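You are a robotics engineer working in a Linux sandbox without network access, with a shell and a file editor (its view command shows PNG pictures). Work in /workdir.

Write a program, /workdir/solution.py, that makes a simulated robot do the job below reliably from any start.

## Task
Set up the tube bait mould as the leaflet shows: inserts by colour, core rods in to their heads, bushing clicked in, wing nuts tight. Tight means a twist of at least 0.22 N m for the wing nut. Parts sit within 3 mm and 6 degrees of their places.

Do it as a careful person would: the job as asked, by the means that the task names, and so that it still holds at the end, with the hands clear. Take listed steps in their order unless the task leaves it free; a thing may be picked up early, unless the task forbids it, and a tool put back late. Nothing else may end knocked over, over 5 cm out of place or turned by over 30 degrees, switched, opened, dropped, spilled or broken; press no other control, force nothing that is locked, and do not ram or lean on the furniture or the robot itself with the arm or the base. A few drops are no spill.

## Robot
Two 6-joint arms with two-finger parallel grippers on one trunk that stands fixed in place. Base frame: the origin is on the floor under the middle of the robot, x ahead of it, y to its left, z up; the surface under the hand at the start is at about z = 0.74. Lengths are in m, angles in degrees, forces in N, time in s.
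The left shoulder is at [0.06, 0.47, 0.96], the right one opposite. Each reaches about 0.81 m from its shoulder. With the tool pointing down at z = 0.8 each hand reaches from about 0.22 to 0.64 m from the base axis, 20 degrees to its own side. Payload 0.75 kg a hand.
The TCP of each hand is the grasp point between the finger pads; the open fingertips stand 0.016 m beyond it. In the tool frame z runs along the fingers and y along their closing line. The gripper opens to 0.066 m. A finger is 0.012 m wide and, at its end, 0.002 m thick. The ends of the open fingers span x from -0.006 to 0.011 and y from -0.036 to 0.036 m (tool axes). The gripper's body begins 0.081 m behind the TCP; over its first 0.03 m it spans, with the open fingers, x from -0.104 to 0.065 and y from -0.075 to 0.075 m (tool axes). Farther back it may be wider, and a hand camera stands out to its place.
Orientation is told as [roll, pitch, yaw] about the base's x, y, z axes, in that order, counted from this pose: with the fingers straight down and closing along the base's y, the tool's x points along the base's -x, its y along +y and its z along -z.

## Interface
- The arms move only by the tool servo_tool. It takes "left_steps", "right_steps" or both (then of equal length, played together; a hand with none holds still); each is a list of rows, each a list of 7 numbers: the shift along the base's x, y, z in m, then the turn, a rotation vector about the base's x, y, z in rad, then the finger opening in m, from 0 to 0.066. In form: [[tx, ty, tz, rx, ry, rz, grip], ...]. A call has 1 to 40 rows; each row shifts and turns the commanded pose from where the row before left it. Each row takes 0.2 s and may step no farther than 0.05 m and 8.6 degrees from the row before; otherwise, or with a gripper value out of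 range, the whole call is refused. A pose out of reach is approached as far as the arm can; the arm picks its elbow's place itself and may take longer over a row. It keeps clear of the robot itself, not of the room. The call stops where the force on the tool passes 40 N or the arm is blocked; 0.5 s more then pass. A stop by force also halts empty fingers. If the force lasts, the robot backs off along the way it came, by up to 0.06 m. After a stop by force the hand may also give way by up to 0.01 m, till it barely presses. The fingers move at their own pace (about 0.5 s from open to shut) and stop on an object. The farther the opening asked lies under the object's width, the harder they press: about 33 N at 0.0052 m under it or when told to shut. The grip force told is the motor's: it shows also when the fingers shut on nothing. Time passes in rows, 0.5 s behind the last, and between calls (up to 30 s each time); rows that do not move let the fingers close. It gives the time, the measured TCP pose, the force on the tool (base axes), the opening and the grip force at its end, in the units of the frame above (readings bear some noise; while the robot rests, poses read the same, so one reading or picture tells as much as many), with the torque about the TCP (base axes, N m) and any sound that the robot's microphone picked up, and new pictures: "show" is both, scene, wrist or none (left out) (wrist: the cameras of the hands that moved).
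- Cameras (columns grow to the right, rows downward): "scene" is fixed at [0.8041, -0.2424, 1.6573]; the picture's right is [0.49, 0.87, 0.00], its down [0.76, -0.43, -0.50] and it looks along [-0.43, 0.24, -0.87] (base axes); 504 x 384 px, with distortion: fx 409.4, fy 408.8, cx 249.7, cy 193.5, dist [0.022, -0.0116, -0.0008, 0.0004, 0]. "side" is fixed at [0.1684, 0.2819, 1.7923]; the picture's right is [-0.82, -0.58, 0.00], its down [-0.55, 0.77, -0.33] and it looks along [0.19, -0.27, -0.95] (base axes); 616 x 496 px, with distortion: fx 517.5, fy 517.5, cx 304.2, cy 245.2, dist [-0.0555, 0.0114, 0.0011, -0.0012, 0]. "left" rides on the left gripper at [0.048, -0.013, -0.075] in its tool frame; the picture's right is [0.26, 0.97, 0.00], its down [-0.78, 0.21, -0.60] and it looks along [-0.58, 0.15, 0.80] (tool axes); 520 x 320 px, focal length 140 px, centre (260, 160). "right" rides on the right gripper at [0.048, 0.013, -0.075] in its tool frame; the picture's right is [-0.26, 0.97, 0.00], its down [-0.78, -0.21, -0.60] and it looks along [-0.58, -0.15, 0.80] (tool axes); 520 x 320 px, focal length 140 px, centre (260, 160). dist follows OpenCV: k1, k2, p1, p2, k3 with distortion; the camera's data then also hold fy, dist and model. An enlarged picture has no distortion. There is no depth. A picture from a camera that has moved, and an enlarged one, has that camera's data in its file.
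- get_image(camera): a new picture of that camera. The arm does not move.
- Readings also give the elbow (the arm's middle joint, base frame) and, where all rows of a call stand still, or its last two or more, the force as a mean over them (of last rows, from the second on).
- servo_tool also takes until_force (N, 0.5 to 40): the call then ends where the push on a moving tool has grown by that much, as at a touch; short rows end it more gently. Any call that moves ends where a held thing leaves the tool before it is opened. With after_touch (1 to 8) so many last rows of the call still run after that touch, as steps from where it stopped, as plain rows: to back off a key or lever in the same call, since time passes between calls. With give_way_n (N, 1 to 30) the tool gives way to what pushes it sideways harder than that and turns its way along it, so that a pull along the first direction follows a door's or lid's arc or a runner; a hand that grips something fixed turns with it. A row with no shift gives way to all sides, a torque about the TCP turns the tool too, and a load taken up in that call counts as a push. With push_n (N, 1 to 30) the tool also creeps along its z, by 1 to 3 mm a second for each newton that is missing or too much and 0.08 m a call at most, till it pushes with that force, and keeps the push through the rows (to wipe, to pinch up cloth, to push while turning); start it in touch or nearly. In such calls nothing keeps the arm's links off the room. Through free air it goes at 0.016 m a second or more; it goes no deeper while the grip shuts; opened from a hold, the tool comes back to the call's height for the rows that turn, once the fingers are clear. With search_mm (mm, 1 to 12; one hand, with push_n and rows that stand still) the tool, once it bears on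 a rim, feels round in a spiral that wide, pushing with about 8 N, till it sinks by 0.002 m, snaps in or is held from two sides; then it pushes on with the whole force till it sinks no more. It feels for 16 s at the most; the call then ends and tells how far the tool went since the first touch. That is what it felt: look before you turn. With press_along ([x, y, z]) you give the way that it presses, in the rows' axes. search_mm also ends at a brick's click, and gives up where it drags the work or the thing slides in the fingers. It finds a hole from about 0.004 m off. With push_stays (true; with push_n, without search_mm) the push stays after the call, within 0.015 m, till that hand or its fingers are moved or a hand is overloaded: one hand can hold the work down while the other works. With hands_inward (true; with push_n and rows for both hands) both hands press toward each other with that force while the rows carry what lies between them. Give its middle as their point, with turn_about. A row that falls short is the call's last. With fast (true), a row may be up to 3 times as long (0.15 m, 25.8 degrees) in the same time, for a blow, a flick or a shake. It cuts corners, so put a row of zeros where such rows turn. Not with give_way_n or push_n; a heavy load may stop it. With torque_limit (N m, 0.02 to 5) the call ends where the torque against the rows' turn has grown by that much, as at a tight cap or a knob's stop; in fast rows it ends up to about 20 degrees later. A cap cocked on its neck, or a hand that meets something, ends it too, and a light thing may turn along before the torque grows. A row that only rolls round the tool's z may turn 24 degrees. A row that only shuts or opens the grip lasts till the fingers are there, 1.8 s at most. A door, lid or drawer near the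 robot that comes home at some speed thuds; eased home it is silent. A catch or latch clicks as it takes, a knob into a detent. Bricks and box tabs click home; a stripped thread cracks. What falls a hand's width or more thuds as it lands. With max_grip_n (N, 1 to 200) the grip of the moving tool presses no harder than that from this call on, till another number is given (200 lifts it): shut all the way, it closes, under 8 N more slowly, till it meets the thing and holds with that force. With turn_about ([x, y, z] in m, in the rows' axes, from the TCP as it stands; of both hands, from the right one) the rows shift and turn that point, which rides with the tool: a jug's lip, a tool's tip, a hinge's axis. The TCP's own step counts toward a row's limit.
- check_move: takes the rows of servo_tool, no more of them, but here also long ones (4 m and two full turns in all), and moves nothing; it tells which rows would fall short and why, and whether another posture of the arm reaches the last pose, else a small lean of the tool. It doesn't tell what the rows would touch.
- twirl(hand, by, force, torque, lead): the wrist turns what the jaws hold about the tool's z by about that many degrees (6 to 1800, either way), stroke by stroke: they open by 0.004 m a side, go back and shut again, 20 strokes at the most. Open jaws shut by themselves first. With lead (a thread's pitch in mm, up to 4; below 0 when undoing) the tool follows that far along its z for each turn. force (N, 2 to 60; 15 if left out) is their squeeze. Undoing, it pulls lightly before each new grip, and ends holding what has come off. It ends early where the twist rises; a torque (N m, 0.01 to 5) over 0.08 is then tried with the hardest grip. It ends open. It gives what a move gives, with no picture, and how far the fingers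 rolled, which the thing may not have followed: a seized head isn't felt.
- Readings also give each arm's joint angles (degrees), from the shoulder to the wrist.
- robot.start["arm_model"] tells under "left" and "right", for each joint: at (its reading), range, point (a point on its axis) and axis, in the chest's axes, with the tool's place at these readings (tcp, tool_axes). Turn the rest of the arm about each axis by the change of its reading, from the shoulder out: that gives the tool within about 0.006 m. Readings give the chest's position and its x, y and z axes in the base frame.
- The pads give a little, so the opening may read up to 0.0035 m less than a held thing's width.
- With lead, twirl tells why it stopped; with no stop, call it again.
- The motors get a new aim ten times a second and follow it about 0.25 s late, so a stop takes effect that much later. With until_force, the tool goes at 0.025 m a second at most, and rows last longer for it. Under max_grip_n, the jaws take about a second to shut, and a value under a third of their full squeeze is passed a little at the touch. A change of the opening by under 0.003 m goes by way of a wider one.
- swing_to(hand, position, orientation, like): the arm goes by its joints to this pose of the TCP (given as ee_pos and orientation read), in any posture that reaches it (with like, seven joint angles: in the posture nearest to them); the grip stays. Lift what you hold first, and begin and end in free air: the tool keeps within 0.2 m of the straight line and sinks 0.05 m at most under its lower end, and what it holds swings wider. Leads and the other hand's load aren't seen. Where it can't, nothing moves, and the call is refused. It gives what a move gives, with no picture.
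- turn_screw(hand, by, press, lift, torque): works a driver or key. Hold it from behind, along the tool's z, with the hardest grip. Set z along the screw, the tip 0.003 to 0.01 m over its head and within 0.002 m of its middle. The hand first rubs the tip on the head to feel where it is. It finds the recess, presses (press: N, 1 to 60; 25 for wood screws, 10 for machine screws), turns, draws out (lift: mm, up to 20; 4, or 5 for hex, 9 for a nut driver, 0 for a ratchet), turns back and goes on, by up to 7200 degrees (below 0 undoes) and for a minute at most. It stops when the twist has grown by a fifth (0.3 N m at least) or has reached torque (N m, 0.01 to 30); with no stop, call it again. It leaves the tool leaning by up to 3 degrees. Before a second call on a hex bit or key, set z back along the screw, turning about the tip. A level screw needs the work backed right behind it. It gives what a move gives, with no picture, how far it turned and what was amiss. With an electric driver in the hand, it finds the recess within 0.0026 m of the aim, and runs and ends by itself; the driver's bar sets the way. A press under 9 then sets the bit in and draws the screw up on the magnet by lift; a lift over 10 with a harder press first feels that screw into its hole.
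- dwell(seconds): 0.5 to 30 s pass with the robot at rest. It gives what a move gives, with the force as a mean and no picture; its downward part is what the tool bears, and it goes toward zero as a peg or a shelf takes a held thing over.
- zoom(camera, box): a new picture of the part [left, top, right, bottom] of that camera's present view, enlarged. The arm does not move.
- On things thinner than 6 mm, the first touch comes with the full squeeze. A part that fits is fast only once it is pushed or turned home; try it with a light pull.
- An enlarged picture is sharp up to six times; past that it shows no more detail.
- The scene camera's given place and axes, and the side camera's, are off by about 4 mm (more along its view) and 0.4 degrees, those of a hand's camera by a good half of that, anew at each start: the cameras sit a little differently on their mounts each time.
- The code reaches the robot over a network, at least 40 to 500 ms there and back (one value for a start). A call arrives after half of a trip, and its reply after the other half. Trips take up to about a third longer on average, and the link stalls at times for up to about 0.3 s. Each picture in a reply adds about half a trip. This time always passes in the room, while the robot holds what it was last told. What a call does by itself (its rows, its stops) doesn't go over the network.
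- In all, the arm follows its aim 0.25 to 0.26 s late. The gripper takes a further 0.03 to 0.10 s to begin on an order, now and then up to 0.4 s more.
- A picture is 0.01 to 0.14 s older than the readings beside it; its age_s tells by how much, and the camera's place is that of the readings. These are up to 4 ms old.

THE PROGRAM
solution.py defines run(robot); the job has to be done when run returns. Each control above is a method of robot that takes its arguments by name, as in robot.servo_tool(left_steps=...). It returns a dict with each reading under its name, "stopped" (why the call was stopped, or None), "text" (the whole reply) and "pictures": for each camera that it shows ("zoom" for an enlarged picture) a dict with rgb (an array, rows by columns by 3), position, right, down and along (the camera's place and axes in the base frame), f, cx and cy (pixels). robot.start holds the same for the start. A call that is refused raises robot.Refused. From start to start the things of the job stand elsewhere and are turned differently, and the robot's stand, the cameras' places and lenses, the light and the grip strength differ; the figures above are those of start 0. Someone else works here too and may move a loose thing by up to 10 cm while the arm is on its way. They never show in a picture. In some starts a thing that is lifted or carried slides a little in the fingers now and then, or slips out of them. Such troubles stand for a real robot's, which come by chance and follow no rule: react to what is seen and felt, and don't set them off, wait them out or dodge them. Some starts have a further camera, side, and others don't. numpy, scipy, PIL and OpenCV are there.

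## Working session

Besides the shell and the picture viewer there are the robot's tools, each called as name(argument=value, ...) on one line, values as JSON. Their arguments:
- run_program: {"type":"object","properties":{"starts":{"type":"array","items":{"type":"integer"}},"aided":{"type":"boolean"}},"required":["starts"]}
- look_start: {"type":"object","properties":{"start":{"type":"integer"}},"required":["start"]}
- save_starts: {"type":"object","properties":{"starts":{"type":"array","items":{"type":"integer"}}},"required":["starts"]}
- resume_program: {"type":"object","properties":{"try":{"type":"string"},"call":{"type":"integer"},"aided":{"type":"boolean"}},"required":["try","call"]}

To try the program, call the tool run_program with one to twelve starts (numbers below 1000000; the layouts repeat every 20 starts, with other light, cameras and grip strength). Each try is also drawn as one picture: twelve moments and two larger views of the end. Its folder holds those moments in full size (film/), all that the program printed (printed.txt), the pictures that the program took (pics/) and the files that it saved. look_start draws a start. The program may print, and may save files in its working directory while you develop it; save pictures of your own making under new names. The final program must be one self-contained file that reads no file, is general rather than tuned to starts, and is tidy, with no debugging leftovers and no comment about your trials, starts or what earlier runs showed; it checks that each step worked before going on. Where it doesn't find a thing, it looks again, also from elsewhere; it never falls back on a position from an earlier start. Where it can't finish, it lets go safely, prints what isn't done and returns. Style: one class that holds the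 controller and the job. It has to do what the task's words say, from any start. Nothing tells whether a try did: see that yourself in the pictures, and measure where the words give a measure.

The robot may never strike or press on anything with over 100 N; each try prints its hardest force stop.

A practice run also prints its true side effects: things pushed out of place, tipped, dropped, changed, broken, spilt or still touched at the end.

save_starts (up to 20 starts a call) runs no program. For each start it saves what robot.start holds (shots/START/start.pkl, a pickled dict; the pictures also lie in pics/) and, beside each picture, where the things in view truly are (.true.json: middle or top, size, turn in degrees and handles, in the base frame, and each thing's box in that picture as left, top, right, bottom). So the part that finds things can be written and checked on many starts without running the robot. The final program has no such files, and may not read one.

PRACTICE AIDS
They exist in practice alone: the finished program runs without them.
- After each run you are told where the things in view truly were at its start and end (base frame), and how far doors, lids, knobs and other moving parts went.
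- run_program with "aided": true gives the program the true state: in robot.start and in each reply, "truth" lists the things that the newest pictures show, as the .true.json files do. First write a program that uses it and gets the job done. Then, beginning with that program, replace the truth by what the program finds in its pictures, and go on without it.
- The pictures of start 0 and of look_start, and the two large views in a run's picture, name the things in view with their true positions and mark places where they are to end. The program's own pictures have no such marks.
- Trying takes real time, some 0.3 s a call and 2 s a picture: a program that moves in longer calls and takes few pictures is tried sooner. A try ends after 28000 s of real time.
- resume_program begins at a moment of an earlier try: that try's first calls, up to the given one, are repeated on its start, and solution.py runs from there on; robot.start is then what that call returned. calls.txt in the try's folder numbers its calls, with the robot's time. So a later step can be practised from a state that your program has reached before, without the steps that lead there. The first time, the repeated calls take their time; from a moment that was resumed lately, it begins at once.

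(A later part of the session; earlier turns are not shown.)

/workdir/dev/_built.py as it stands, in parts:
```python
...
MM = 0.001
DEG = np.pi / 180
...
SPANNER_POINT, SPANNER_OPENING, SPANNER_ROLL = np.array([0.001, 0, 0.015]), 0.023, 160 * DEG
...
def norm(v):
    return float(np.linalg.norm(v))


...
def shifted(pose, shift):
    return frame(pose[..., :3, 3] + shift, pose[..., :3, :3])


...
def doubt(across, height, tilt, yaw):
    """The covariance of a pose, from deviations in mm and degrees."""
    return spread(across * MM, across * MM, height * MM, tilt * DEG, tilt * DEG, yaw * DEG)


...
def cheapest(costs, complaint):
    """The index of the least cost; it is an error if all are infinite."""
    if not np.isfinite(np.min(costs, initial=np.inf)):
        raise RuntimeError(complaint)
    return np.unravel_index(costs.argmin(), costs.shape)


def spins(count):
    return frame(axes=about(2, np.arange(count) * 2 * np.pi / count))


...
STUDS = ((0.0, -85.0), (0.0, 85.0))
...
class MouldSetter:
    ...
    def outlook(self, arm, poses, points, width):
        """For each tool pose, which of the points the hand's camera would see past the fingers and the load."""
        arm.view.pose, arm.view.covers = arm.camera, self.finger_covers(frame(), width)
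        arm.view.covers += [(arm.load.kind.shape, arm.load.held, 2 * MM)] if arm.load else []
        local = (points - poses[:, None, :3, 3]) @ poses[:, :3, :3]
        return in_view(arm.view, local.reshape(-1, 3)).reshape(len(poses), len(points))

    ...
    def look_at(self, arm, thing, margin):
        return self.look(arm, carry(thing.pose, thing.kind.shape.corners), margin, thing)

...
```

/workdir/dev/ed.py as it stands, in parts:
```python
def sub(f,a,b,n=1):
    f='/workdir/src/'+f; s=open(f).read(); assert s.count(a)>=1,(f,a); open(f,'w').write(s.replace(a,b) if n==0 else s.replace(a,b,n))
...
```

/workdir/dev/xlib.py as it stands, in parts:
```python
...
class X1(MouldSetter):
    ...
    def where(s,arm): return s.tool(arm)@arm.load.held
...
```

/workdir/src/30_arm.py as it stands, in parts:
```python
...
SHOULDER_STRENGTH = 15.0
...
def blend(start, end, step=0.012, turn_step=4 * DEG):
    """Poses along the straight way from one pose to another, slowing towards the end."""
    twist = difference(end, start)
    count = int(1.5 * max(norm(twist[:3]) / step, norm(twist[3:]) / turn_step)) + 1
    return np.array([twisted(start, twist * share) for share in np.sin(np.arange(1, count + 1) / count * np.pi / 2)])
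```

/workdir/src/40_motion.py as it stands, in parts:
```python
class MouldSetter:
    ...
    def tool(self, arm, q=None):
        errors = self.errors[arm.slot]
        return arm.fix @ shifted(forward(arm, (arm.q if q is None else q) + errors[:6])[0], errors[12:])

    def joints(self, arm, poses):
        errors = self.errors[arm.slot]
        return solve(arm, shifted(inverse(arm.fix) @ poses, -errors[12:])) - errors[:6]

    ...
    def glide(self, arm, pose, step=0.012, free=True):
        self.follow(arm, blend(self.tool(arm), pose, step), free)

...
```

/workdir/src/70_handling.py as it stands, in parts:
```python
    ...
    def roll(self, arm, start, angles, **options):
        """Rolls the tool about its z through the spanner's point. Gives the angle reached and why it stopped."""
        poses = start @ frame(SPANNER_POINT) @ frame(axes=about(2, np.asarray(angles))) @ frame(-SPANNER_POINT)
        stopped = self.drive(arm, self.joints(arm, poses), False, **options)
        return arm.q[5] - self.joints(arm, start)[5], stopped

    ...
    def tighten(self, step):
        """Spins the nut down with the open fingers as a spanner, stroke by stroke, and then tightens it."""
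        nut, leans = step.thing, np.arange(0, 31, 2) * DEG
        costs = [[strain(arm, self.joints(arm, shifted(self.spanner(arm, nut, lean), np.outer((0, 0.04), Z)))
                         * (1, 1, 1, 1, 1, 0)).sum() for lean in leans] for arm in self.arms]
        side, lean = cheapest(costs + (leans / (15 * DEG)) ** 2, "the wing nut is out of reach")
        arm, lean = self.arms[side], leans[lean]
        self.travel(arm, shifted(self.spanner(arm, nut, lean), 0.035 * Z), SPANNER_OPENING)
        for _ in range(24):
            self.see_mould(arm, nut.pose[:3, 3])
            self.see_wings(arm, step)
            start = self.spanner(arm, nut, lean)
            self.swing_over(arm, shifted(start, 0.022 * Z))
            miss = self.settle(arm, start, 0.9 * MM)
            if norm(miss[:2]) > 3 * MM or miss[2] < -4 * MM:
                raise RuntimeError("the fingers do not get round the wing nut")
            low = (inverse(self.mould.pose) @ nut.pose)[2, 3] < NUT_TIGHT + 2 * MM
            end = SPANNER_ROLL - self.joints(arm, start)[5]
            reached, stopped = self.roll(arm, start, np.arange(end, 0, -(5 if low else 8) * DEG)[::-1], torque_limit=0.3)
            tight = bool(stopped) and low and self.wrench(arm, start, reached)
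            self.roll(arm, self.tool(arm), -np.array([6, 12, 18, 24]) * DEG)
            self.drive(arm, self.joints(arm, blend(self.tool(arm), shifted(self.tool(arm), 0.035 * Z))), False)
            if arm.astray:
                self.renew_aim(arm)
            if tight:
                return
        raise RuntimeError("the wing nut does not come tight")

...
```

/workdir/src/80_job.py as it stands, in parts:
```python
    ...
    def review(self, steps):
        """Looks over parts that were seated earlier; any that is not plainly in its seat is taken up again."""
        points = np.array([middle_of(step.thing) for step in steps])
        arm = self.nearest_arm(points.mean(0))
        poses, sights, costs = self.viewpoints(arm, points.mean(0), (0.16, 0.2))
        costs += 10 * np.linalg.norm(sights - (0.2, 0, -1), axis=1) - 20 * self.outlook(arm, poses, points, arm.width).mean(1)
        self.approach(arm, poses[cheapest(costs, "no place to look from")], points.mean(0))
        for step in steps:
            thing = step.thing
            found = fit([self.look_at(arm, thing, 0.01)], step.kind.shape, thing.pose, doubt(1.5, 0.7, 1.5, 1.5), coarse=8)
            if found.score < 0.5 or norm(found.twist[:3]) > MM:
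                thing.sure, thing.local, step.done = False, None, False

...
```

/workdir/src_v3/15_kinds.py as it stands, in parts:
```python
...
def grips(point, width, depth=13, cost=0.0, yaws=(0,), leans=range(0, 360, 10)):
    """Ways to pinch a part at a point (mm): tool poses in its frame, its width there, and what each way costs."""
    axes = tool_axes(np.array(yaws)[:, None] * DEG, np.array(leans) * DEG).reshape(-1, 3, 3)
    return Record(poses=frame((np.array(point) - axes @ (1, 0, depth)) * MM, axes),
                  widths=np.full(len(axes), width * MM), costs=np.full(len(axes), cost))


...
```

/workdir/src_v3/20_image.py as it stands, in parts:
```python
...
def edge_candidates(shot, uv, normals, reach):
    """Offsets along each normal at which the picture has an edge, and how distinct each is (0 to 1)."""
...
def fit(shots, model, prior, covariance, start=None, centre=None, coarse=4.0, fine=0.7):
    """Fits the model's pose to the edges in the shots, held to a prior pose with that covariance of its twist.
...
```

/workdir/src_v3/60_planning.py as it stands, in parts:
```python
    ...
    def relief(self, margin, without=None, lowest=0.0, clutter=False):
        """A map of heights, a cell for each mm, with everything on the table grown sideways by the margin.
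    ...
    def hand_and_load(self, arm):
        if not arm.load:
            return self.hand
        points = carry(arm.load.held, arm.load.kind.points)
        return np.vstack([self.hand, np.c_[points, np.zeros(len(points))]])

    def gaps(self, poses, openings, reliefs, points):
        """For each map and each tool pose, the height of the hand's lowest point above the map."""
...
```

```bash
cd /workdir; awk 'length>120{print FILENAME": "FNR": "$0}' src/*.py
```

```text
src/15_kinds.py: 66:                 [grips((0, 0, 9), 12, 12, leans=range(0, 360, 5)), grips((0, 0, 3), 12, 13, 0.5), grips((0, 0, 5), 12, 15.5, 1.5)],
src/15_kinds.py: 92:              + [("washer", (*at, LID_HEIGHT + 2.5)) for at in STUDS] + [("wing nut", (*at, STUD_HEIGHT)) for at in STUDS])
src/20_image.py: 10:                   f=picture["f"], centre=np.array([picture["cx"], picture["cy"]]), pose=frame(picture["position"], axes))
src/20_image.py: 160:                 rows.append((np.hstack([pull, lever]), noise, *edge_candidates(shot, uv, normals, int(2.5 * width + 2))))
src/30_arm.py: 72:     return np.linalg.norm((points - arm.shoulder)[..., :2], axis=-1) @ (10.8, 11.6, 4.7 + arm.weight) > SHOULDER_STRENGTH
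src/60_planning.py: 58:         costs = np.tile((lean / (35 * DEG)) ** 2 + (tilt / (12 * DEG)) ** 2 + (slant / DEG - 55).clip(0) ** 2 / 300, (2, 1))
src/60_planning.py: 66:         costs[:, able] += np.where(close < -1.5, np.inf, 0.3 * (3 - close).clip(0) ** 2 + 1.5 * (near < 0) + 0.7 * (wide < 0))
src/60_planning.py: 83:         costs = np.where(spare > 0.004, 10 * (reach - 0.56).clip(0) + 40 * (0.025 - spare).clip(0) + 0.5 * reach, np.inf)
src/60_planning.py: 125:             return Record(arm=self.arms[holder], place=None, turned=kind.fits[cheapest(direct, "the seat is out of reach")])
src/70_handling.py: 187:         best = max((fit([shot], nut.kind.shape, prior @ spin, doubt(0.7, 1, 0.3, 10), coarse=12) for spin in spins(24)[:12]),
src/70_handling.py: 221:             reached, stopped = self.roll(arm, start, np.arange(end, 0, -(5 if low else 8) * DEG)[::-1], torque_limit=0.3)
src/80_job.py: 57:         costs += 10 * np.linalg.norm(sights - (0.2, 0, -1), axis=1) - 20 * self.outlook(arm, poses, points, arm.width).mean(1)
src/80_job.py: 61:             found = fit([self.look_at(arm, thing, 0.01)], step.kind.shape, thing.pose, doubt(1.5, 0.7, 1.5, 1.5), coarse=8)
src/80_job.py: 115:                     gap = self.gaps(self.tool(arm)[None], arm.width, [self.relief(0, arm.load)], self.hand_and_load(arm))
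src/80_job.py: 125:         for last, visible in (("core rod", ("guide pin", "insert", "core rod")), ("washer", ("core rod",)), ("wing nut", ())):
```

```bash
cd /workdir; cat > dev/e3.py <<'E'
from ed import *
sub('15_kinds.py','''grips((0, 0, 3), 12, 13, 0.5), grips((0, 0, 5), 12, 15.5, 1.5)],
                entry=14''','''grips((0, 0, 3), 12, 13, 0.5),
                 grips((0, 0, 5), 12, 15.5, 1.5)], entry=14''')
sub('15_kinds.py','''for at in STUDS] + [("wing nut"''','''for at in STUDS]
             + [("wing nut"''')
sub('20_image.py','''picture["cy"]]), pose=frame''','''picture["cy"]]),
                  pose=frame''')
sub('20_image.py','''                rows.append((np.hstack([pull, lever]), noise, *edge_candidates(shot, uv, normals, int(2.5 * width + 2))))
''','''                candidates = edge_candidates(shot, uv, normals, int(2.5 * width + 2))
                rows.append((np.hstack([pull, lever]), noise, *candidates))
''')
sub('30_arm.py','''    return np.linalg.norm((points - arm.shoulder)[..., :2], axis=-1) @ (10.8, 11.6, 4.7 + arm.weight) > SHOULDER_STRENGTH
''','''    levers = np.linalg.norm((points - arm.shoulder)[..., :2], axis=-1)
    return levers @ (10.8, 11.6, 4.7 + arm.weight) > SHOULDER_STRENGTH
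''')
sub('60_planning.py','''        costs = np.tile((lean / (35 * DEG)) ** 2 + (tilt / (12 * DEG)) ** 2 + (slant / DEG - 55).clip(0) ** 2 / 300, (2, 1))
''','''        costs = (lean / (35 * DEG)) ** 2 + (tilt / (12 * DEG)) ** 2 + (slant / DEG - 55).clip(0) ** 2 / 300
        costs = np.array([costs, costs])
''')
sub('60_planning.py','''        costs[:, able] += np.where(close < -1.5, np.inf, 0.3 * (3 - close).clip(0) ** 2 + 1.5 * (near < 0) + 0.7 * (wide < 0))
''','''        crowding = 0.3 * (3 - close).clip(0) ** 2 + 1.5 * (near < 0) + 0.7 * (wide < 0)
        costs[:, able] += np.where(close < -1.5, np.inf, crowding)
''')
sub('60_planning.py','''        costs = np.where(spare > 0.004, 10 * (reach - 0.56).clip(0) + 40 * (0.025 - spare).clip(0) + 0.5 * reach, np.inf)
''','''        costs = 10 * (reach - 0.56).clip(0) + 40 * (0.025 - spare).clip(0) + 0.5 * reach
        costs[spare <= 0.004] = np.inf
''')
sub('60_planning.py','''            return Record(arm=self.arms[holder], place=None, turned=kind.fits[cheapest(direct, "the seat is out of reach")])
''','''            turned = cheapest(direct, "the seat is out of reach")
            return Record(arm=self.arms[holder], place=None, turned=kind.fits[turned])
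''')
sub('70_handling.py','''        best = max((fit([shot], nut.kind.shape, prior @ spin, doubt(0.7, 1, 0.3, 10), coarse=12) for spin in spins(24)[:12]),
                   key=lambda found: found.score)
''','''        fits = [fit([shot], nut.kind.shape, prior @ spin, doubt(0.7, 1, 0.3, 10), coarse=12) for spin in spins(24)[:12]]
        best = max(fits, key=lambda found: found.score)
''')
sub('70_handling.py','''            end = SPANNER_ROLL - self.joints(arm, start)[5]
            reached, stopped = self.roll(arm, start, np.arange(end, 0, -(5 if low else 8) * DEG)[::-1], torque_limit=0.3)
''','''            stroke = np.arange(SPANNER_ROLL - self.joints(arm, start)[5], 0, -(5 if low else 8) * DEG)[::-1]
            reached, stopped = self.roll(arm, start, stroke, torque_limit=0.3)
''')
sub('80_job.py','''        costs += 10 * np.linalg.norm(sights - (0.2, 0, -1), axis=1) - 20 * self.outlook(arm, poses, points, arm.width).mean(1)
''','''        costs += 10 * np.linalg.norm(sights - (0.2, 0, -1), axis=1)
        costs -= 20 * self.outlook(arm, poses, points, arm.width).mean(1)
''')
sub('80_job.py','''            thing = step.thing
            found = fit([self.look_at(arm, thing, 0.01)], step.kind.shape,''','''            thing, shot = step.thing, self.look_at(arm, step.thing, 0.01)
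            found = fit([shot], step.kind.shape,''')
sub('80_job.py','''                    gap = self.gaps(self.tool(arm)[None], arm.width, [self.relief(0, arm.load)], self.hand_and_load(arm))
                    self.glide(arm, shifted(self.tool(arm), -gap.clip(0).item() * Z), 4 * MM, free=False)
''','''                    tool, relief = self.tool(arm), self.relief(0, arm.load)
                    gap = self.gaps(tool[None], arm.width, [relief], self.hand_and_load(arm)).item()
                    self.glide(arm, shifted(tool, -max(gap, 0) * Z), 4 * MM, free=False)
''')
sub('80_job.py','''        for last, visible in (("core rod", ("guide pin", "insert", "core rod")), ("washer", ("core rod",)), ("wing nut", ())):
''','''        stages = {"core rod": ("guide pin", "insert", "core rod"), "washer": ("core rod",), "wing nut": ()}
        for last, visible in stages.items():
''')
sub('30_arm.py','''np.pi / 2)])


''','''np.pi / 2)])


''')
E
cd dev; python e3.py; python -c "import core"; python lint.py | grep -v "unused local"; tail -c 200 ../src/30_arm.py | cat -A | tail -4; head -3 ../src/40_motion.py | cat -A
```

```text
unused globals {'run'}
missing attrs set() unused {'__init__', 'run'}
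long lines [] 1860
count = int(1.5 * max(norm(twist[:3]) / step, norm(twist[3:]) / turn_step)) + 1$
    return np.array([twisted(start, twist * share) for share in np.sin(np.arange(1, count + 1) / count * np.pi / 2)])$
$
$
$
class MouldSetter:$
    """The controller of both arms, and the job."""$
```

```bash
cd /workdir; sed -i '1{/^$/d}' src/40_motion.py; head -2 src/40_motion.py; cd dev; python -c "import core"; python lint.py | grep -v "unused local"; cat cfg.json; rm -rf ../runs/00[1-9]_* ../runs/01*_* ../runs/02[0-7]_*; du -sh ../runs
```

```text
class MouldSetter:
    """The controller of both arms, and the job."""
unused globals {'run'}
missing attrs set() unused {'__init__', 'run'}
long lines [] 1859
{}
5.1G	../runs
```

run_program(starts=[143,149,142,145,147,159,154,158])

```text
start 143: the program ran to its end; ended at 2024 s after 1023 calls; force stops 0; side effects: none; picture: runs/034_start143/film.png
truly, at the start (base frame, m): guide pin middle [0.368, 0.523, 0.755], turned -129.0 degrees; guide pin middle [0.31, 0.086, 0.766], turned -109.0 degrees; red skirt insert middle [0.355, -0.184, 0.759], turned 154.0 degrees; core rod middle [0.525, -0.09, 0.765], turned -90.0 degrees; gold skirt insert middle [0.341, -0.285, 0.759], turned -153.0 degrees; core rod middle [0.525, -0.128, 0.765], turned -90.0 degrees; green skirt insert middle [0.415, -0.1, 0.759], turned -90.0 degrees; core rod middle [0.525, -0.166, 0.765], turned -90.0 degrees; blue skirt insert middle [0.393, -0.24, 0.759], turned -166.0 degrees; core rod middle [0.525, -0.204, 0.765], turned -90.0 degrees; purple skirt insert middle [0.345, -0.135, 0.759], turned -161.0 degrees; core rod middle [0.525, -0.242, 0.765], turned -90.0 degrees; tube mould lid middle [0.535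, 0.39, 0.784], turned -90.0 degrees; clamp washer middle [0.41, 0.325, 0.761], turned -90.0 degrees; clamp washer middle [0.41, 0.375, 0.761], turned -90.0 degrees; sprue bushing middle [0.394, 0.009, 0.762], turned -77.0 degrees
truly, at the end (base frame, m): guide pin middle [0.519, 0.185, 0.778], turned 74.0 degrees; guide pin middle [0.45, 0.015, 0.778], turned 28.0 degrees; red skirt insert middle [0.457, 0.156, 0.775], turned -90.0 degrees; core rod middle [0.526, -0.09, 0.765], turned -90.0 degrees; gold skirt insert middle [0.457, 0.128, 0.775], turned 90.0 degrees; core rod middle [0.526, -0.128, 0.765], turned -90.0 degrees; green skirt insert middle [0.457, 0.1, 0.775], turned -90.0 degrees; core rod middle [0.526, -0.166, 0.765], turned -90.0 degrees; blue skirt insert middle [0.393, -0.24, 0.759], turned -166.0 degrees; core rod middle [0.526, -0.204, 0.765], turned -90.0 degrees; purple skirt insert middle [0.345, -0.135, 0.759], turned -161.0 degrees; core rod middle [0.526, -0.242, 0.765], turned -90.0 degrees; tube mould lid middle [0.535, 0.39, 0.784], turned -90.0 degrees; clamp washer middle [0.41, 0.325, 0.761], turned -90.0 degrees; clamp washer middle [0.41, 0.375, 0.761], turned -90.0 degrees; sprue bushing middle [0.394, 0.009, 0.762], turned -77.0 degrees
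Trying again: the guide pin does not go in.
Giving up: no insert was found.
Not done: insert, insert, insert, core rod, core rod, core rod, core rod, core rod, lid, bushing, washer, washer, wing nut, wing nut.

start 149: the program ran to its end; ended at 2470 s after 1274 calls; force stops 0; side effects: none; picture: runs/034_start149/film.png
truly, at the start (base frame, m): guide pin middle [0.494, 0.26, 0.766], turned -101.0 degrees; guide pin middle [0.378, 0.124, 0.766], turned -79.0 degrees; red skirt insert middle [0.437, -0.228, 0.759], turned -55.0 degrees; core rod middle [0.576, -0.14, 0.765], turned -90.0 degrees; gold skirt insert middle [0.435, -0.305, 0.759], turned -177.0 degrees; core rod middle [0.576, -0.178, 0.765], turned -90.0 degrees; green skirt insert middle [0.384, -0.146, 0.759], turned 24.0 degrees; core rod middle [0.576, -0.216, 0.765], turned -90.0 degrees; blue skirt insert middle [0.375, -0.248, 0.759], turned 159.0 degrees; core rod middle [0.576, -0.254, 0.765], turned -90.0 degrees; purple skirt insert middle [0.447, -0.166, 0.759], turned 140.0 degrees; core rod middle [0.576, -0.292, 0.765], turned -90.0 degrees; tube mould lid middle [0.585, 0.34, 0.784], turned -90.0 degrees; clamp washer middle [0.46, 0.275, 0.761], turned -90.0 degrees; clamp washer middle [0.46, 0.325, 0.761], turned -90.0 degrees; sprue bushing middle [0.415, -0.082, 0.762], turned 83.0 degrees
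truly, at the end (base frame, m): guide pin middle [0.57, 0.13, 0.778], turned 123.0 degrees; guide pin middle [0.496, -0.039, 0.778], turned 34.0 degrees; red skirt insert middle [0.507, 0.102, 0.775], turned 89.0 degrees; core rod middle [0.509, 0.102, 0.777], turned -91.0 degrees; gold skirt insert middle [0.506, 0.074, 0.775], turned -91.0 degrees; core rod middle [0.509, 0.074, 0.777], turned -91.0 degrees; green skirt insert middle [0.506, 0.046, 0.775], turned -91.0 degrees; core rod middle [0.508, 0.046, 0.777], turned -91.0 degrees; blue skirt insert middle [0.505, 0.018, 0.775], turned -91.0 degrees; core rod middle [0.507, 0.018, 0.777], turned -91.0 degrees; purple skirt insert middle [0.505, -0.01, 0.775], turned -91.0 degrees; core rod middle [0.506, -0.01, 0.777], turned -91.0 degrees; tube mould lid middle [0.533, 0.045, 0.798], turned -91.0 degrees; clamp washer middle [0.531, -0.039, 0.792], turned -16.0 degrees; clamp washer middle [0.535, 0.131, 0.792], turned -7.0 degrees; sprue bushing middle [0.567, 0.044, 0.79], turned 125.0 degrees
The mould is set up.

start 142: the program ran to its end; ended at 2572 s after 1252 calls; force stops 0; side effects: none; picture: runs/034_start142/film.png
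truly, at the start (base frame, m): guide pin middle [0.44, 0.051, 0.766], turned -26.0 degrees; guide pin middle [0.497, 0.305, 0.766], turned -145.0 degrees; red skirt insert middle [0.465, -0.28, 0.759], turned -90.0 degrees; core rod middle [0.575, -0.19, 0.765], turned -90.0 degrees; gold skirt insert middle [0.399, -0.339, 0.759], turned 98.0 degrees; core rod middle [0.575, -0.228, 0.765], turned -90.0 degrees; green skirt insert middle [0.359, -0.175, 0.759], turned -58.0 degrees; core rod middle [0.575, -0.266, 0.765], turned -90.0 degrees; blue skirt insert middle [0.465, -0.32, 0.759], turned -90.0 degrees; core rod middle [0.575, -0.304, 0.765], turned -90.0 degrees; purple skirt insert middle [0.497, -0.237, 0.759], turned -113.0 degrees; core rod middle [0.575, -0.342, 0.765], turned -90.0 degrees; tube mould lid middle [0.585, 0.29, 0.784], turned -90.0 degrees; clamp washer middle [0.46, 0.225, 0.761], turned -90.0 degrees; clamp washer middle [0.46, 0.275, 0.761], turned -90.0 degrees; sprue bushing middle [0.405, -0.157, 0.762], turned -79.0 degrees
truly, at the end (base frame, m): guide pin middle [0.5, -0.085, 0.778], turned -10.0 degrees; guide pin middle [0.57, 0.085, 0.778], turned -79.0 degrees; red skirt insert middle [0.508, 0.056, 0.775], turned 90.0 degrees; core rod middle [0.51, 0.056, 0.777], turned -90.0 degrees; gold skirt insert middle [0.508, 0.028, 0.775], turned -90.0 degrees; core rod middle [0.51, 0.028, 0.777], turned -90.0 degrees; green skirt insert middle [0.508, 0.0, 0.775], turned 90.0 degrees; core rod middle [0.51, 0.0, 0.777], turned -90.0 degrees; blue skirt insert middle [0.508, -0.028, 0.775], turned 90.0 degrees; core rod middle [0.51, -0.028, 0.777], turned -90.0 degrees; purple skirt insert middle [0.508, -0.056, 0.775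], turned 89.0 degrees; core rod middle [0.51, -0.056, 0.777], turned -90.0 degrees; tube mould lid middle [0.535, 0.0, 0.798], turned -90.0 degrees; clamp washer middle [0.535, -0.084, 0.792], turned -108.0 degrees; clamp washer middle [0.535, 0.085, 0.792], turned 151.0 degrees; sprue bushing middle [0.569, 0.0, 0.79], turned -61.0 degrees
Trying again: the insert is not where it was.
The mould is set up.

start 145: the program ran to its end; ended at 2435 s after 1248 calls; force stops 0; side effects: none; picture: runs/034_start145/film.png
truly, at the start (base frame, m): guide pin middle [0.36, 0.153, 0.766], turned -137.0 degrees; guide pin middle [0.316, 0.206, 0.766], turned 29.0 degrees; red skirt insert middle [0.312, -0.212, 0.759], turned 34.0 degrees; core rod middle [0.525, -0.14, 0.765], turned -90.0 degrees; gold skirt insert middle [0.412, -0.293, 0.759], turned 71.0 degrees; core rod middle [0.525, -0.178, 0.765], turned -90.0 degrees; green skirt insert middle [0.394, -0.137, 0.759], turned -90.0 degrees; core rod middle [0.525, -0.216, 0.765], turned -90.0 degrees; blue skirt insert middle [0.32, -0.274, 0.759], turned 7.0 degrees; core rod middle [0.525, -0.254, 0.765], turned -90.0 degrees; purple skirt insert middle [0.318, -0.165, 0.759], turned -146.0 degrees; core rod middle [0.525, -0.292, 0.765], turned -90.0 degrees; tube mould lid middle [0.535, 0.34, 0.784], turned -90.0 degrees; clamp washer middle [0.41, 0.275, 0.761], turned -90.0 degrees; clamp washer middle [0.41, 0.325, 0.761], turned -90.0 degrees; sprue bushing middle [0.368, 0.005, 0.762], turned 163.0 degrees
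truly, at the end (base frame, m): guide pin middle [0.45, -0.034, 0.778], turned -94.0 degrees; guide pin middle [0.521, 0.135, 0.778], turned 86.0 degrees; red skirt insert middle [0.459, 0.107, 0.775], turned -90.0 degrees; core rod middle [0.461, 0.107, 0.777], turned -90.0 degrees; gold skirt insert middle [0.459, 0.079, 0.775], turned 90.0 degrees; core rod middle [0.461, 0.079, 0.777], turned -90.0 degrees; green skirt insert middle [0.459, 0.051, 0.775], turned 90.0 degrees; core rod middle [0.461, 0.051, 0.777], turned -90.0 degrees; blue skirt insert middle [0.458, 0.023, 0.775], turned -90.0 degrees; core rod middle [0.461, 0.023, 0.777], turned -90.0 degrees; purple skirt insert middle [0.458, -0.005, 0.775], turned 90.0 degrees; core rod middle [0.461, -0.005, 0.777], turned -90.0 degrees; tube mould lid middle [0.486, 0.05, 0.798], turned -90.0 degrees; clamp washer middle [0.485, -0.034, 0.792], turned 168.0 degrees; clamp washer middle [0.486, 0.136, 0.792], turned -70.0 degrees; sprue bushing middle [0.52, 0.05, 0.79], turned -74.0 degrees
Trying again: the insert is not where it was.
The mould is set up.

start 147: the program ran to its end; ended at 2289 s after 1114 calls; force stops 0; side effects: none; picture: runs/034_start147/film.png
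truly, at the start (base frame, m): guide pin middle [0.329, 0.074, 0.766], turned 138.0 degrees; guide pin middle [0.26, 0.347, 0.766], turned 23.0 degrees; red skirt insert middle [0.406, -0.251, 0.759], turned 176.0 degrees; core rod middle [0.475, -0.14, 0.765], turned -90.0 degrees; gold skirt insert middle [0.297, -0.377, 0.748], turned 73.0 degrees; core rod middle [0.475, -0.178, 0.765], turned -90.0 degrees; green skirt insert middle [0.284, -0.157, 0.759], turned -153.0 degrees; core rod middle [0.475, -0.216, 0.765], turned -90.0 degrees; blue skirt insert middle [0.323, -0.288, 0.759], turned -146.0 degrees; core rod middle [0.475, -0.254, 0.765], turned -90.0 degrees; purple skirt insert middle [0.387, -0.198, 0.759], turned -88.0 degrees; core rod middle [0.475, -0.292, 0.765], turned -90.0 degrees; tube mould lid middle [0.485, 0.34, 0.784], turned -90.0 degrees; clamp washer middle [0.36, 0.275, 0.761], turned -90.0 degrees; clamp washer middle [0.36, 0.325, 0.761], turned -90.0 degrees; sprue bushing middle [0.392, -0.097, 0.762], turned -176.0 degrees
truly, at the end (base frame, m): guide pin middle [0.394, -0.029, 0.778], turned 162.0 degrees; guide pin middle [0.483, 0.132, 0.778], turned 73.0 degrees; red skirt insert middle [0.418, 0.11, 0.775], turned 83.0 degrees; core rod middle [0.42, 0.11, 0.777], turned -97.0 degrees; gold skirt insert middle [0.415, 0.082, 0.775], turned 83.0 degrees; core rod middle [0.416, 0.082, 0.777], turned -97.0 degrees; green skirt insert middle [0.412, 0.054, 0.775], turned 83.0 degrees; core rod middle [0.414, 0.054, 0.777], turned -97.0 degrees; blue skirt insert middle [0.409, 0.027, 0.775], turned -97.0 degrees; core rod middle [0.411, 0.026, 0.777], turned -96.0 degrees; purple skirt insert middle [0.406, -0.001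, 0.775], turned 83.0 degrees; core rod middle [0.408, -0.001, 0.777], turned -96.0 degrees; tube mould lid middle [0.439, 0.052, 0.798], turned -96.0 degrees; clamp washer middle [0.429, -0.033, 0.792], turned -22.0 degrees; clamp washer middle [0.448, 0.135, 0.792], turned -102.0 degrees; sprue bushing middle [0.472, 0.048, 0.79], turned -113.0 degrees
The mould is set up.

start 159: the program ran to its end; ended at 1958 s after 1071 calls; force stops 0; side effects: none; picture: runs/034_start159/film.png
truly, at the start (base frame, m): guide pin middle [0.561, 0.302, 0.766], turned 92.0 degrees; guide pin middle [0.541, -0.053, 0.766], turned 75.0 degrees; red skirt insert middle [0.343, -0.284, 0.759], turned 10.0 degrees; core rod middle [0.475, -0.19, 0.765], turned -90.0 degrees; gold skirt insert middle [0.38, -0.393, 0.759], turned -91.0 degrees; core rod middle [0.475, -0.228, 0.765], turned -90.0 degrees; green skirt insert middle [0.313, -0.177, 0.759], turned -48.0 degrees; core rod middle [0.475, -0.266, 0.765], turned -90.0 degrees; blue skirt insert middle [0.293, -0.31, 0.759], turned -62.0 degrees; core rod middle [0.475, -0.304, 0.765], turned -90.0 degrees; purple skirt insert middle [0.401, -0.209, 0.759], turned -12.0 degrees; core rod middle [0.475, -0.342, 0.765], turned -90.0 degrees; tube mould lid middle [0.485, 0.29, 0.784], turned -90.0 degrees; clamp washer middle [0.36, 0.225, 0.761], turned -90.0 degrees; clamp washer middle [0.36, 0.275, 0.761], turned -90.0 degrees; sprue bushing middle [0.294, -0.128, 0.762], turned 128.0 degrees
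truly, at the end (base frame, m): guide pin middle [0.469, 0.084, 0.778], turned 56.0 degrees; guide pin middle [0.4, -0.086, 0.778], turned 124.0 degrees; red skirt insert middle [0.407, 0.055, 0.775], turned -90.0 degrees; core rod middle [0.409, 0.055, 0.777], turned -90.0 degrees; gold skirt insert middle [0.407, 0.027, 0.775], turned 90.0 degrees; core rod middle [0.409, 0.027, 0.777], turned -90.0 degrees; green skirt insert middle [0.408, -0.001, 0.775], turned 90.0 degrees; core rod middle [0.409, -0.001, 0.777], turned -90.0 degrees; blue skirt insert middle [0.408, -0.029, 0.775], turned 90.0 degrees; core rod middle [0.41, -0.029, 0.777], turned -90.0 degrees; purple skirt insert middle [0.408, -0.057, 0.775], turned 90.0 degrees; core rod middle [0.41, -0.057, 0.777], turned -90.0 degrees; tube mould lid middle [0.435, -0.001, 0.798], turned -90.0 degrees; clamp washer middle [0.435, -0.086, 0.792], turned -39.0 degrees; clamp washer middle [0.434, 0.085, 0.792], turned -90.0 degrees; sprue bushing middle [0.469, -0.001, 0.79], turned -155.0 degrees
The mould is set up.

start 154: the program ran to its end; ended at 2128 s after 1255 calls; force stops 0; side effects: none; picture: runs/034_start154/film.png
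truly, at the start (base frame, m): guide pin middle [0.401, -0.089, 0.766], turned -102.0 degrees; guide pin middle [0.363, -0.068, 0.766], turned 38.0 degrees; red skirt insert middle [0.412, -0.304, 0.759], turned -91.0 degrees; core rod middle [0.575, -0.19, 0.765], turned -90.0 degrees; gold skirt insert middle [0.437, -0.379, 0.759], turned -155.0 degrees; core rod middle [0.575, -0.228, 0.765], turned -90.0 degrees; green skirt insert middle [0.378, -0.169, 0.759], turned 0.0 degrees; core rod middle [0.575, -0.266, 0.765], turned -90.0 degrees; blue skirt insert middle [0.495, -0.346, 0.759], turned 2.0 degrees; core rod middle [0.575, -0.304, 0.765], turned -90.0 degrees; purple skirt insert middle [0.381, -0.224, 0.759], turned 47.0 degrees; core rod middle [0.575, -0.342, 0.765], turned -90.0 degrees; tube mould lid middle [0.585, 0.29, 0.784], turned -90.0 degrees; clamp washer middle [0.46, 0.225, 0.761], turned -90.0 degrees; clamp washer middle [0.46, 0.275, 0.761], turned -90.0 degrees; sprue bushing middle [0.352, -0.114, 0.762], turned 66.0 degrees
truly, at the end (base frame, m): guide pin middle [0.5, -0.085, 0.778], turned 145.0 degrees; guide pin middle [0.57, 0.084, 0.778], turned 78.0 degrees; red skirt insert middle [0.508, 0.055, 0.775], turned 90.0 degrees; core rod middle [0.51, 0.056, 0.777], turned -90.0 degrees; gold skirt insert middle [0.508, 0.027, 0.775], turned 90.0 degrees; core rod middle [0.51, 0.028, 0.777], turned -90.0 degrees; green skirt insert middle [0.508, 0.0, 0.775], turned 90.0 degrees; core rod middle [0.51, 0.0, 0.777], turned -90.0 degrees; blue skirt insert middle [0.508, -0.028, 0.775], turned 90.0 degrees; core rod middle [0.51, -0.028, 0.777], turned -90.0 degrees; purple skirt insert middle [0.508, -0.056, 0.775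], turned -90.0 degrees; core rod middle [0.509, -0.056, 0.777], turned -90.0 degrees; tube mould lid middle [0.535, -0.001, 0.798], turned -90.0 degrees; clamp washer middle [0.535, -0.085, 0.792], turned -98.0 degrees; clamp washer middle [0.535, 0.085, 0.792], turned 39.0 degrees; sprue bushing middle [0.569, -0.001, 0.79], turned 165.0 degrees
Trying again: the bushing has swung in the fingers.
Trying again: no way to take the wing nut.
Trying again: no way to take the wing nut.
Trying again: no way to take the wing nut.
Trying again: no way to take the wing nut.
Trying again: no way to take the wing nut.
Trying again: no way to take the wing nut.
Trying again: no way to take the wing nut.
Trying again: no way to take the wing nut.
Trying again: no way to take the wing nut.
Trying again: no way to take the wing nut.
Trying again: no way to take the wing nut.
Trying again: no way to take the wing nut.
Giving up: too much went wrong.
Not done: wing nut.

start 158: the program ran to its end; ended at 2158 s after 1080 calls; force stops 0; side effects: none; picture: runs/034_start158/film.png
truly, at the start (base frame, m): guide pin middle [0.398, 0.344, 0.766], turned -94.0 degrees; guide pin middle [0.264, 0.131, 0.766], turned 141.0 degrees; red skirt insert middle [0.348, -0.236, 0.759], turned 64.0 degrees; core rod middle [0.475, -0.14, 0.765], turned -90.0 degrees; gold skirt insert middle [0.323, -0.314, 0.759], turned 119.0 degrees; core rod middle [0.475, -0.178, 0.765], turned -90.0 degrees; green skirt insert middle [0.284, -0.117, 0.759], turned 151.0 degrees; core rod middle [0.475, -0.216, 0.765], turned -90.0 degrees; blue skirt insert middle [0.303, -0.255, 0.759], turned 80.0 degrees; core rod middle [0.475, -0.254, 0.765], turned -90.0 degrees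; purple skirt insert middle [0.394, -0.196, 0.759], turned -110.0 degrees; core rod middle [0.475, -0.292, 0.765], turned -90.0 degrees; tube mould lid middle [0.485, 0.34, 0.784], turned -90.0 degrees; clamp washer middle [0.36, 0.275, 0.761], turned -90.0 degrees; clamp washer middle [0.36, 0.325, 0.761], turned -90.0 degrees; sprue bushing middle [0.299, -0.044, 0.762], turned -139.0 degrees
truly, at the end (base frame, m): guide pin middle [0.47, 0.135, 0.778], turned -101.0 degrees; guide pin middle [0.4, -0.035, 0.778], turned -169.0 degrees; red skirt insert middle [0.408, 0.106, 0.775], turned -90.0 degrees; core rod middle [0.41, 0.106, 0.777], turned -90.0 degrees; gold skirt insert middle [0.408, 0.078, 0.775], turned -90.0 degrees; core rod middle [0.409, 0.078, 0.777], turned -90.0 degrees; green skirt insert middle [0.408, 0.05, 0.775], turned -90.0 degrees; core rod middle [0.409, 0.05, 0.777], turned -90.0 degrees; blue skirt insert middle [0.408, 0.022, 0.775], turned -90.0 degrees; core rod middle [0.409, 0.022, 0.777], turned -90.0 degrees; purple skirt insert middle [0.408, -0.006, 0.775], turned -90.0 degrees; core rod middle [0.409, -0.006, 0.777], turned -90.0 degrees; tube mould lid middle [0.434, 0.05, 0.798], turned -90.0 degrees; clamp washer middle [0.435, -0.035, 0.792], turned -51.0 degrees; clamp washer middle [0.435, 0.134, 0.792], turned -98.0 degrees; sprue bushing middle [0.468, 0.05, 0.79], turned -30.0 degrees
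The mould is set up.
```

```bash
cd /workdir; f(){ grep -v "stopped: None | stops so far" runs/034_start$1/log.txt | cut -c1-210; }; f 143 | sed -n '/DONE 3 insert/,$p' | grep -v overlook | head -50; ls runs/034_start143/o | tail -40 | tr '\n' ' '
```

```text
[731] DONE 3 insert
[731] CHECKPOINT 1491.0 cpu 205 05:22:36
[731]    misfit [ -43.3 -199.4  -16.3]mm [-1.37 -0.46 -0.34]deg
[731] PICK insert right [416.8 -96.5 758.8] cam 0 yaw 0 tilt -1
[735]    match 0.76 [-0.1 -0.4  1.3]mm [ 1.14 -0.06 -0.03]deg
[740]    load [0.71, 0.71, 0.71, 0.51] [-0.5  0.7  1. ]mm [-0.37 -0.34  0.08]deg w 18.8
[740] LAY right [328.   -2.  758.9] cam -0 yaw 0 tilt -0
[743]    load [0.7, 0.72, 0.72, 0.63] [ 0.  -0.1  0. ]mm [ 0.45 -0.32 -0.43]deg w 18.8
[751] examine insert True 0.77>0.75>0.75 n2 [329.4  -1.3 758.8] moved [0.1 0.7 0.4] z [ 0.02 -0.    1.  ] tint [-0.31  0.35]
[751]    misfit [-129.8 -103.4  -16.3]mm [ 0.22  1.27 -0.59]deg
[751] PICK insert left [329.4  -1.3 758.8] cam -1 yaw -0 tilt 0
[755]    match 0.70 [-0.2  0.3 -0.2]mm [ 0.06 -1.08 -0.41]deg
[761]    load [0.68, 0.68, 0.69, 0.68] [0.  0.7 0.1]mm [-0.77 -0.2  -0.41]deg w 18.7
[761] SEAT left cam -0 yaw 0 tilt -1
[764]    load [0.67, 0.68, 0.69, 0.67] [-0.2 -0.   0.3]mm [-0.04 -0.06  0.18]deg w 18.7
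[767]    load [0.68, 0.68, 0.68, 0.67] [-0.1 -0.   0.1]mm [0.2  0.58 0.05]deg w 18.7
[771]    settle left [ 1.1  0.8 -0.1] calls 4
[774]    sink [-1.1, -0.8, 7.8] (3, 0.6, -0.7, 3.8) (3, 1.1, -0.5, 3.4) (25, 0.2, 0.4, -0.8)
[782] examine insert False 0.75>0.58>0.58 n16 [458.2 103.4 775.1] moved [0. 0. 0.] z [0. 0. 1.] tint [-0.31  0.35]
[908] examine insert False 0.53>0.38>0.47 n18 [457.6 115.6 787.1] moved [0. 0. 0.] z [ 0.01 -0.   -1.  ] tint [-0.01  0.27]
[922] examine insert False 0.80>0.58>0.58 n15 [457.8 102.6 776.1] moved [0. 0. 0.] z [-0. -0.  1.] tint [-0.25  0.3 ]
[1021] examine insert False 0.60>0.28>0.39 n15 [452.  116.1 801.1] moved [0. 0. 0.] z [ 1.   -0.04  0.02] tint [-0.03  0.28]
[1021] GAVE UP STEP LookupError('no insert was found') 
[1021] PRINT Giving up: no insert was found.
[1023] PRINT Not done: insert, insert, insert, core rod, core rod, core rod, core rod, core rod, lid, bushing, washer, washer, wing nut, wing nut.
[1023] END 2024.2 cpu 331 05:35:47
0525_ex_pin.jpg 0529_ex_pin.jpg 0533_ex_pin.jpg 0537_ex_washer.jpg 0541_ex_washer.jpg 0550_load_pin.jpg 0553_load_pin.jpg 0558_load_pin.jpg 0573_ex_pin.jpg 0584_load_pin.jpg 0587_load_pin.jpg 0590_load_pin.jpg 0604_load_pin.jpg 0607_load_pin.jpg 0610_load_pin.jpg 0630_ex_pin.jpg 0639_load_insert.jpg 0642_load_insert.jpg 0650_ex_insert.jpg 0661_load_insert.jpg 0664_load_insert.jpg 0667_load_insert.jpg 0682_ex_insert.jpg 0692_load_insert.jpg 0695_load_insert.jpg 0703_ex_insert.jpg 0713_load_insert.jpg 0716_load_insert.jpg 0719_load_insert.jpg 0731_ex_insert.jpg 0740_load_insert.jpg 0743_load_insert.jpg 0751_ex_insert.jpg 0761_load_insert.jpg 0764_load_insert.jpg 0767_load_insert.jpg 0782_ex_insert.jpg 0908_ex_insert.jpg 0922_ex_insert.jpg 1021_ex_insert.jpg 
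```

```bash
cd /workdir; f(){ grep -v "stopped: None | stops so far" runs/034_start$1/log.txt | cut -c1-210; }; f 154 | grep "examine nut\|PICK nut\|^.*mat \["; f 154 | sed -n '/DONE 16/,$p' | head -14; echo; f 147 | grep "   mould" | tail -22
```

```text
[181] examine nut True 0.81>0.75>0.75 n2 [460.1 337.8 769.6] moved [-2. -1.  4.] z [ 0. -0.  1.] tint [0.41 0.49]
[185] examine nut True 0.79>0.79>0.79 n2 [615.9 148.8 770.7] moved [0.  0.5 1.2] z [0.01 0.   1.  ] tint [0.47 0.52]
[227] mat [[333.6, 401.9], [341.1, -396.7], [681.1, -393.5], [673.5, 405.1]]
[951] PICK nut left [615.9 148.8 770.7] cam -19 yaw 180 tilt 0
[970] examine nut True 0.79>0.73>0.73 n2 [384.   -1.9 761.7] moved [ 0.5 -0.5 -0.1] z [0.01 0.   1.  ] tint [0.36 0.43]
[970] PICK nut right [384.   -1.9 761.7] cam 20 yaw 89 tilt 1
[1000] examine nut True 0.73>0.76>0.76 n2 [537.2 -82.  812.3] moved [-0.   0.4 -0.4] z [-0. -0.  1.] tint [0.44 0.47]
[1103] PICK nut left [460.1 337.8 769.6] cam 10 yaw -0 tilt 0
[1133] examine nut False 0.75>0.21>0.37 n18 [536.7  87.4 812.7] moved [0. 0. 0.] z [0. 0. 1.] tint [0.41 0.49]
[1148] examine nut True 0.78>0.77>0.77 n2 [528.4  58.5 796.5] moved [-0.   0.3  0.1] z [ 0.11 -0.87 -0.47] tint [0.45 0.48]
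[1148] PICK nut left [528.4  58.5 796.5] cam -12 yaw 97 tilt 0
[1169] examine nut True 0.77>0.30>0.72 n3 [388.5 104.7 757.7] moved [ 4.6  2.3 -0.3] z [ 0.78  0.42 -0.47] tint [0.44 0.46]
[1169] PICK nut left [388.5 104.7 757.7] cam -2 yaw -152 tilt -0
[1190] examine nut True 0.72>0.54>0.71 n3 [389.3 102.3 757.8] moved [ 4.6  2.2 -0.7] z [ 0.76  0.47 -0.45] tint [0.46 0.48]
[1190] PICK nut left [389.3 102.3 757.8] cam -3 yaw -148 tilt 0
[1209] examine nut True 0.71>0.71>0.71 n4 [385.5  98.8 758.7] moved [ 2.5 -2.7  0.3] z [0.87 0.49 0.02] tint [0.39 0.47]
[1213] examine nut True 0.71>0.73>0.73 n2 [386.   99.4 759.1] moved [0.4 0.6 0.4] z [0.87 0.49 0.02] tint [0.38 0.43]
[1217] examine nut True 0.73>0.73>0.73 n2 [385.8  99.2 758.9] moved [-0.2 -0.2 -0.2] z [ 0.87  0.5  -0.  ] tint [0.43 0.5 ]
[1221] examine nut True 0.73>0.73>0.73 n2 [385.4  99.5 758.3] moved [-0.4  0.3 -0.7] z [ 0.87  0.5  -0.01] tint [0.47 0.51]
[1225] examine nut True 0.73>0.67>0.67 n3 [385.3  98.9 759.3] moved [-0.1 -0.5  1. ] z [ 0.87  0.5  -0.02] tint [0.45 0.5 ]
[1229] examine nut True 0.67>0.74>0.74 n2 [385.4  99.1 759.1] moved [ 0.2  0.2 -0.2] z [ 0.87  0.5  -0.01] tint [0.48 0.52]
[1233] examine nut True 0.74>0.74>0.74 n2 [386.   99.3 759.1] moved [ 0.5  0.1 -0. ] z [0.87 0.49 0.02] tint [0.41 0.49]
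[1237] examine nut True 0.74>0.73>0.73 n2 [385.9  99.  759.3] moved [-0.1 -0.3  0.2] z [0.87 0.5  0.02] tint [0.4  0.45]
[1241] examine nut True 0.73>0.73>0.73 n2 [385.8  99.1 759. ] moved [-0.1  0.2 -0.2] z [ 0.87  0.49 -0.  ] tint [0.42 0.49]
[1245] examine nut True 0.73>0.74>0.74 n2 [385.3  99.1 758.6] moved [-0.4  0.  -0.4] z [ 0.87  0.5  -0.  ] tint [0.48 0.52]
[1249] examine nut True 0.74>0.67>0.67 n3 [385.1  98.8 759.6] moved [-0.2 -0.3  1. ] z [ 0.87  0.5  -0.02] tint [0.45 0.5 ]
[1253] examine nut True 0.67>0.74>0.74 n2 [385.7  98.7 758.4] moved [ 0.6 -0.1 -1.1] z [ 0.87  0.5  -0.01] tint [0.48 0.52]
[1103] DONE 16 nut
[1103] CHECKPOINT 1848.4 cpu 256 05:38:58
[1103]    misfit [-77.1 250.1 -43.1]mm [0.04 0.22 0.  ]deg
[1103] PICK nut left [460.1 337.8 769.6] cam 10 yaw -0 tilt 0
[1107]    match 0.76 [ 0.3 -0.1  0.3]mm [0.51 0.4  0.88]deg
[1112]    load [0.73, 0.73, 0.7, 0.72] [ 0.1 -0.2 -0.5]mm [ 0.01 -0.14  0.85]deg w 15.9
[1112] SEAT left cam 10 yaw -14 tilt -0
[1115]    load [0.75, 0.75, 0.75, 0.74] [-0.   0.   0.1]mm [-0.06  0.02 -0.32]deg w 15.9
[1118]    load [0.75, 0.77, 0.75, 0.75] [ 0.2 -0.  -0.3]mm [ 0.2  -0.    0.58]deg w 15.9
[1123]    sink [0.4, -0.4, 3.0] (3, 1.9, -1.2, 0.9)
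[1133] examine nut False 0.75>0.21>0.37 n18 [536.7  87.4 812.7] moved [0. 0. 0.] z [0. 0. 1.] tint [0.41 0.49]
[1134] overlook left 8 of 15 cpu 268
[1148] examine nut True 0.78>0.77>0.77 n2 [528.4  58.5 796.5] moved [-0.   0.3  0.1] z [ 0.11 -0.87 -0.47] tint [0.45 0.48]
[1148]    misfit [ -9.7 -19.5  -0.5]mm [117.93   7.69   0.  ]deg

[10]    mould left 3.9 0.80 571 [435.7  52.1 777. ] 1.48
[13]    mould left 5.2 0.80 448 [434.6  50.2 776.9] 0.62
[22]    mould right 9.9 0.81 581 [436.9  52.8 776.9] 0.32
[25]    mould right 3.5 0.82 462 [437.3  52.8 776.9] 0.36
[991]    mould left 20.1 0.81 144 [438.8  53.1 777.5] -6.32
```

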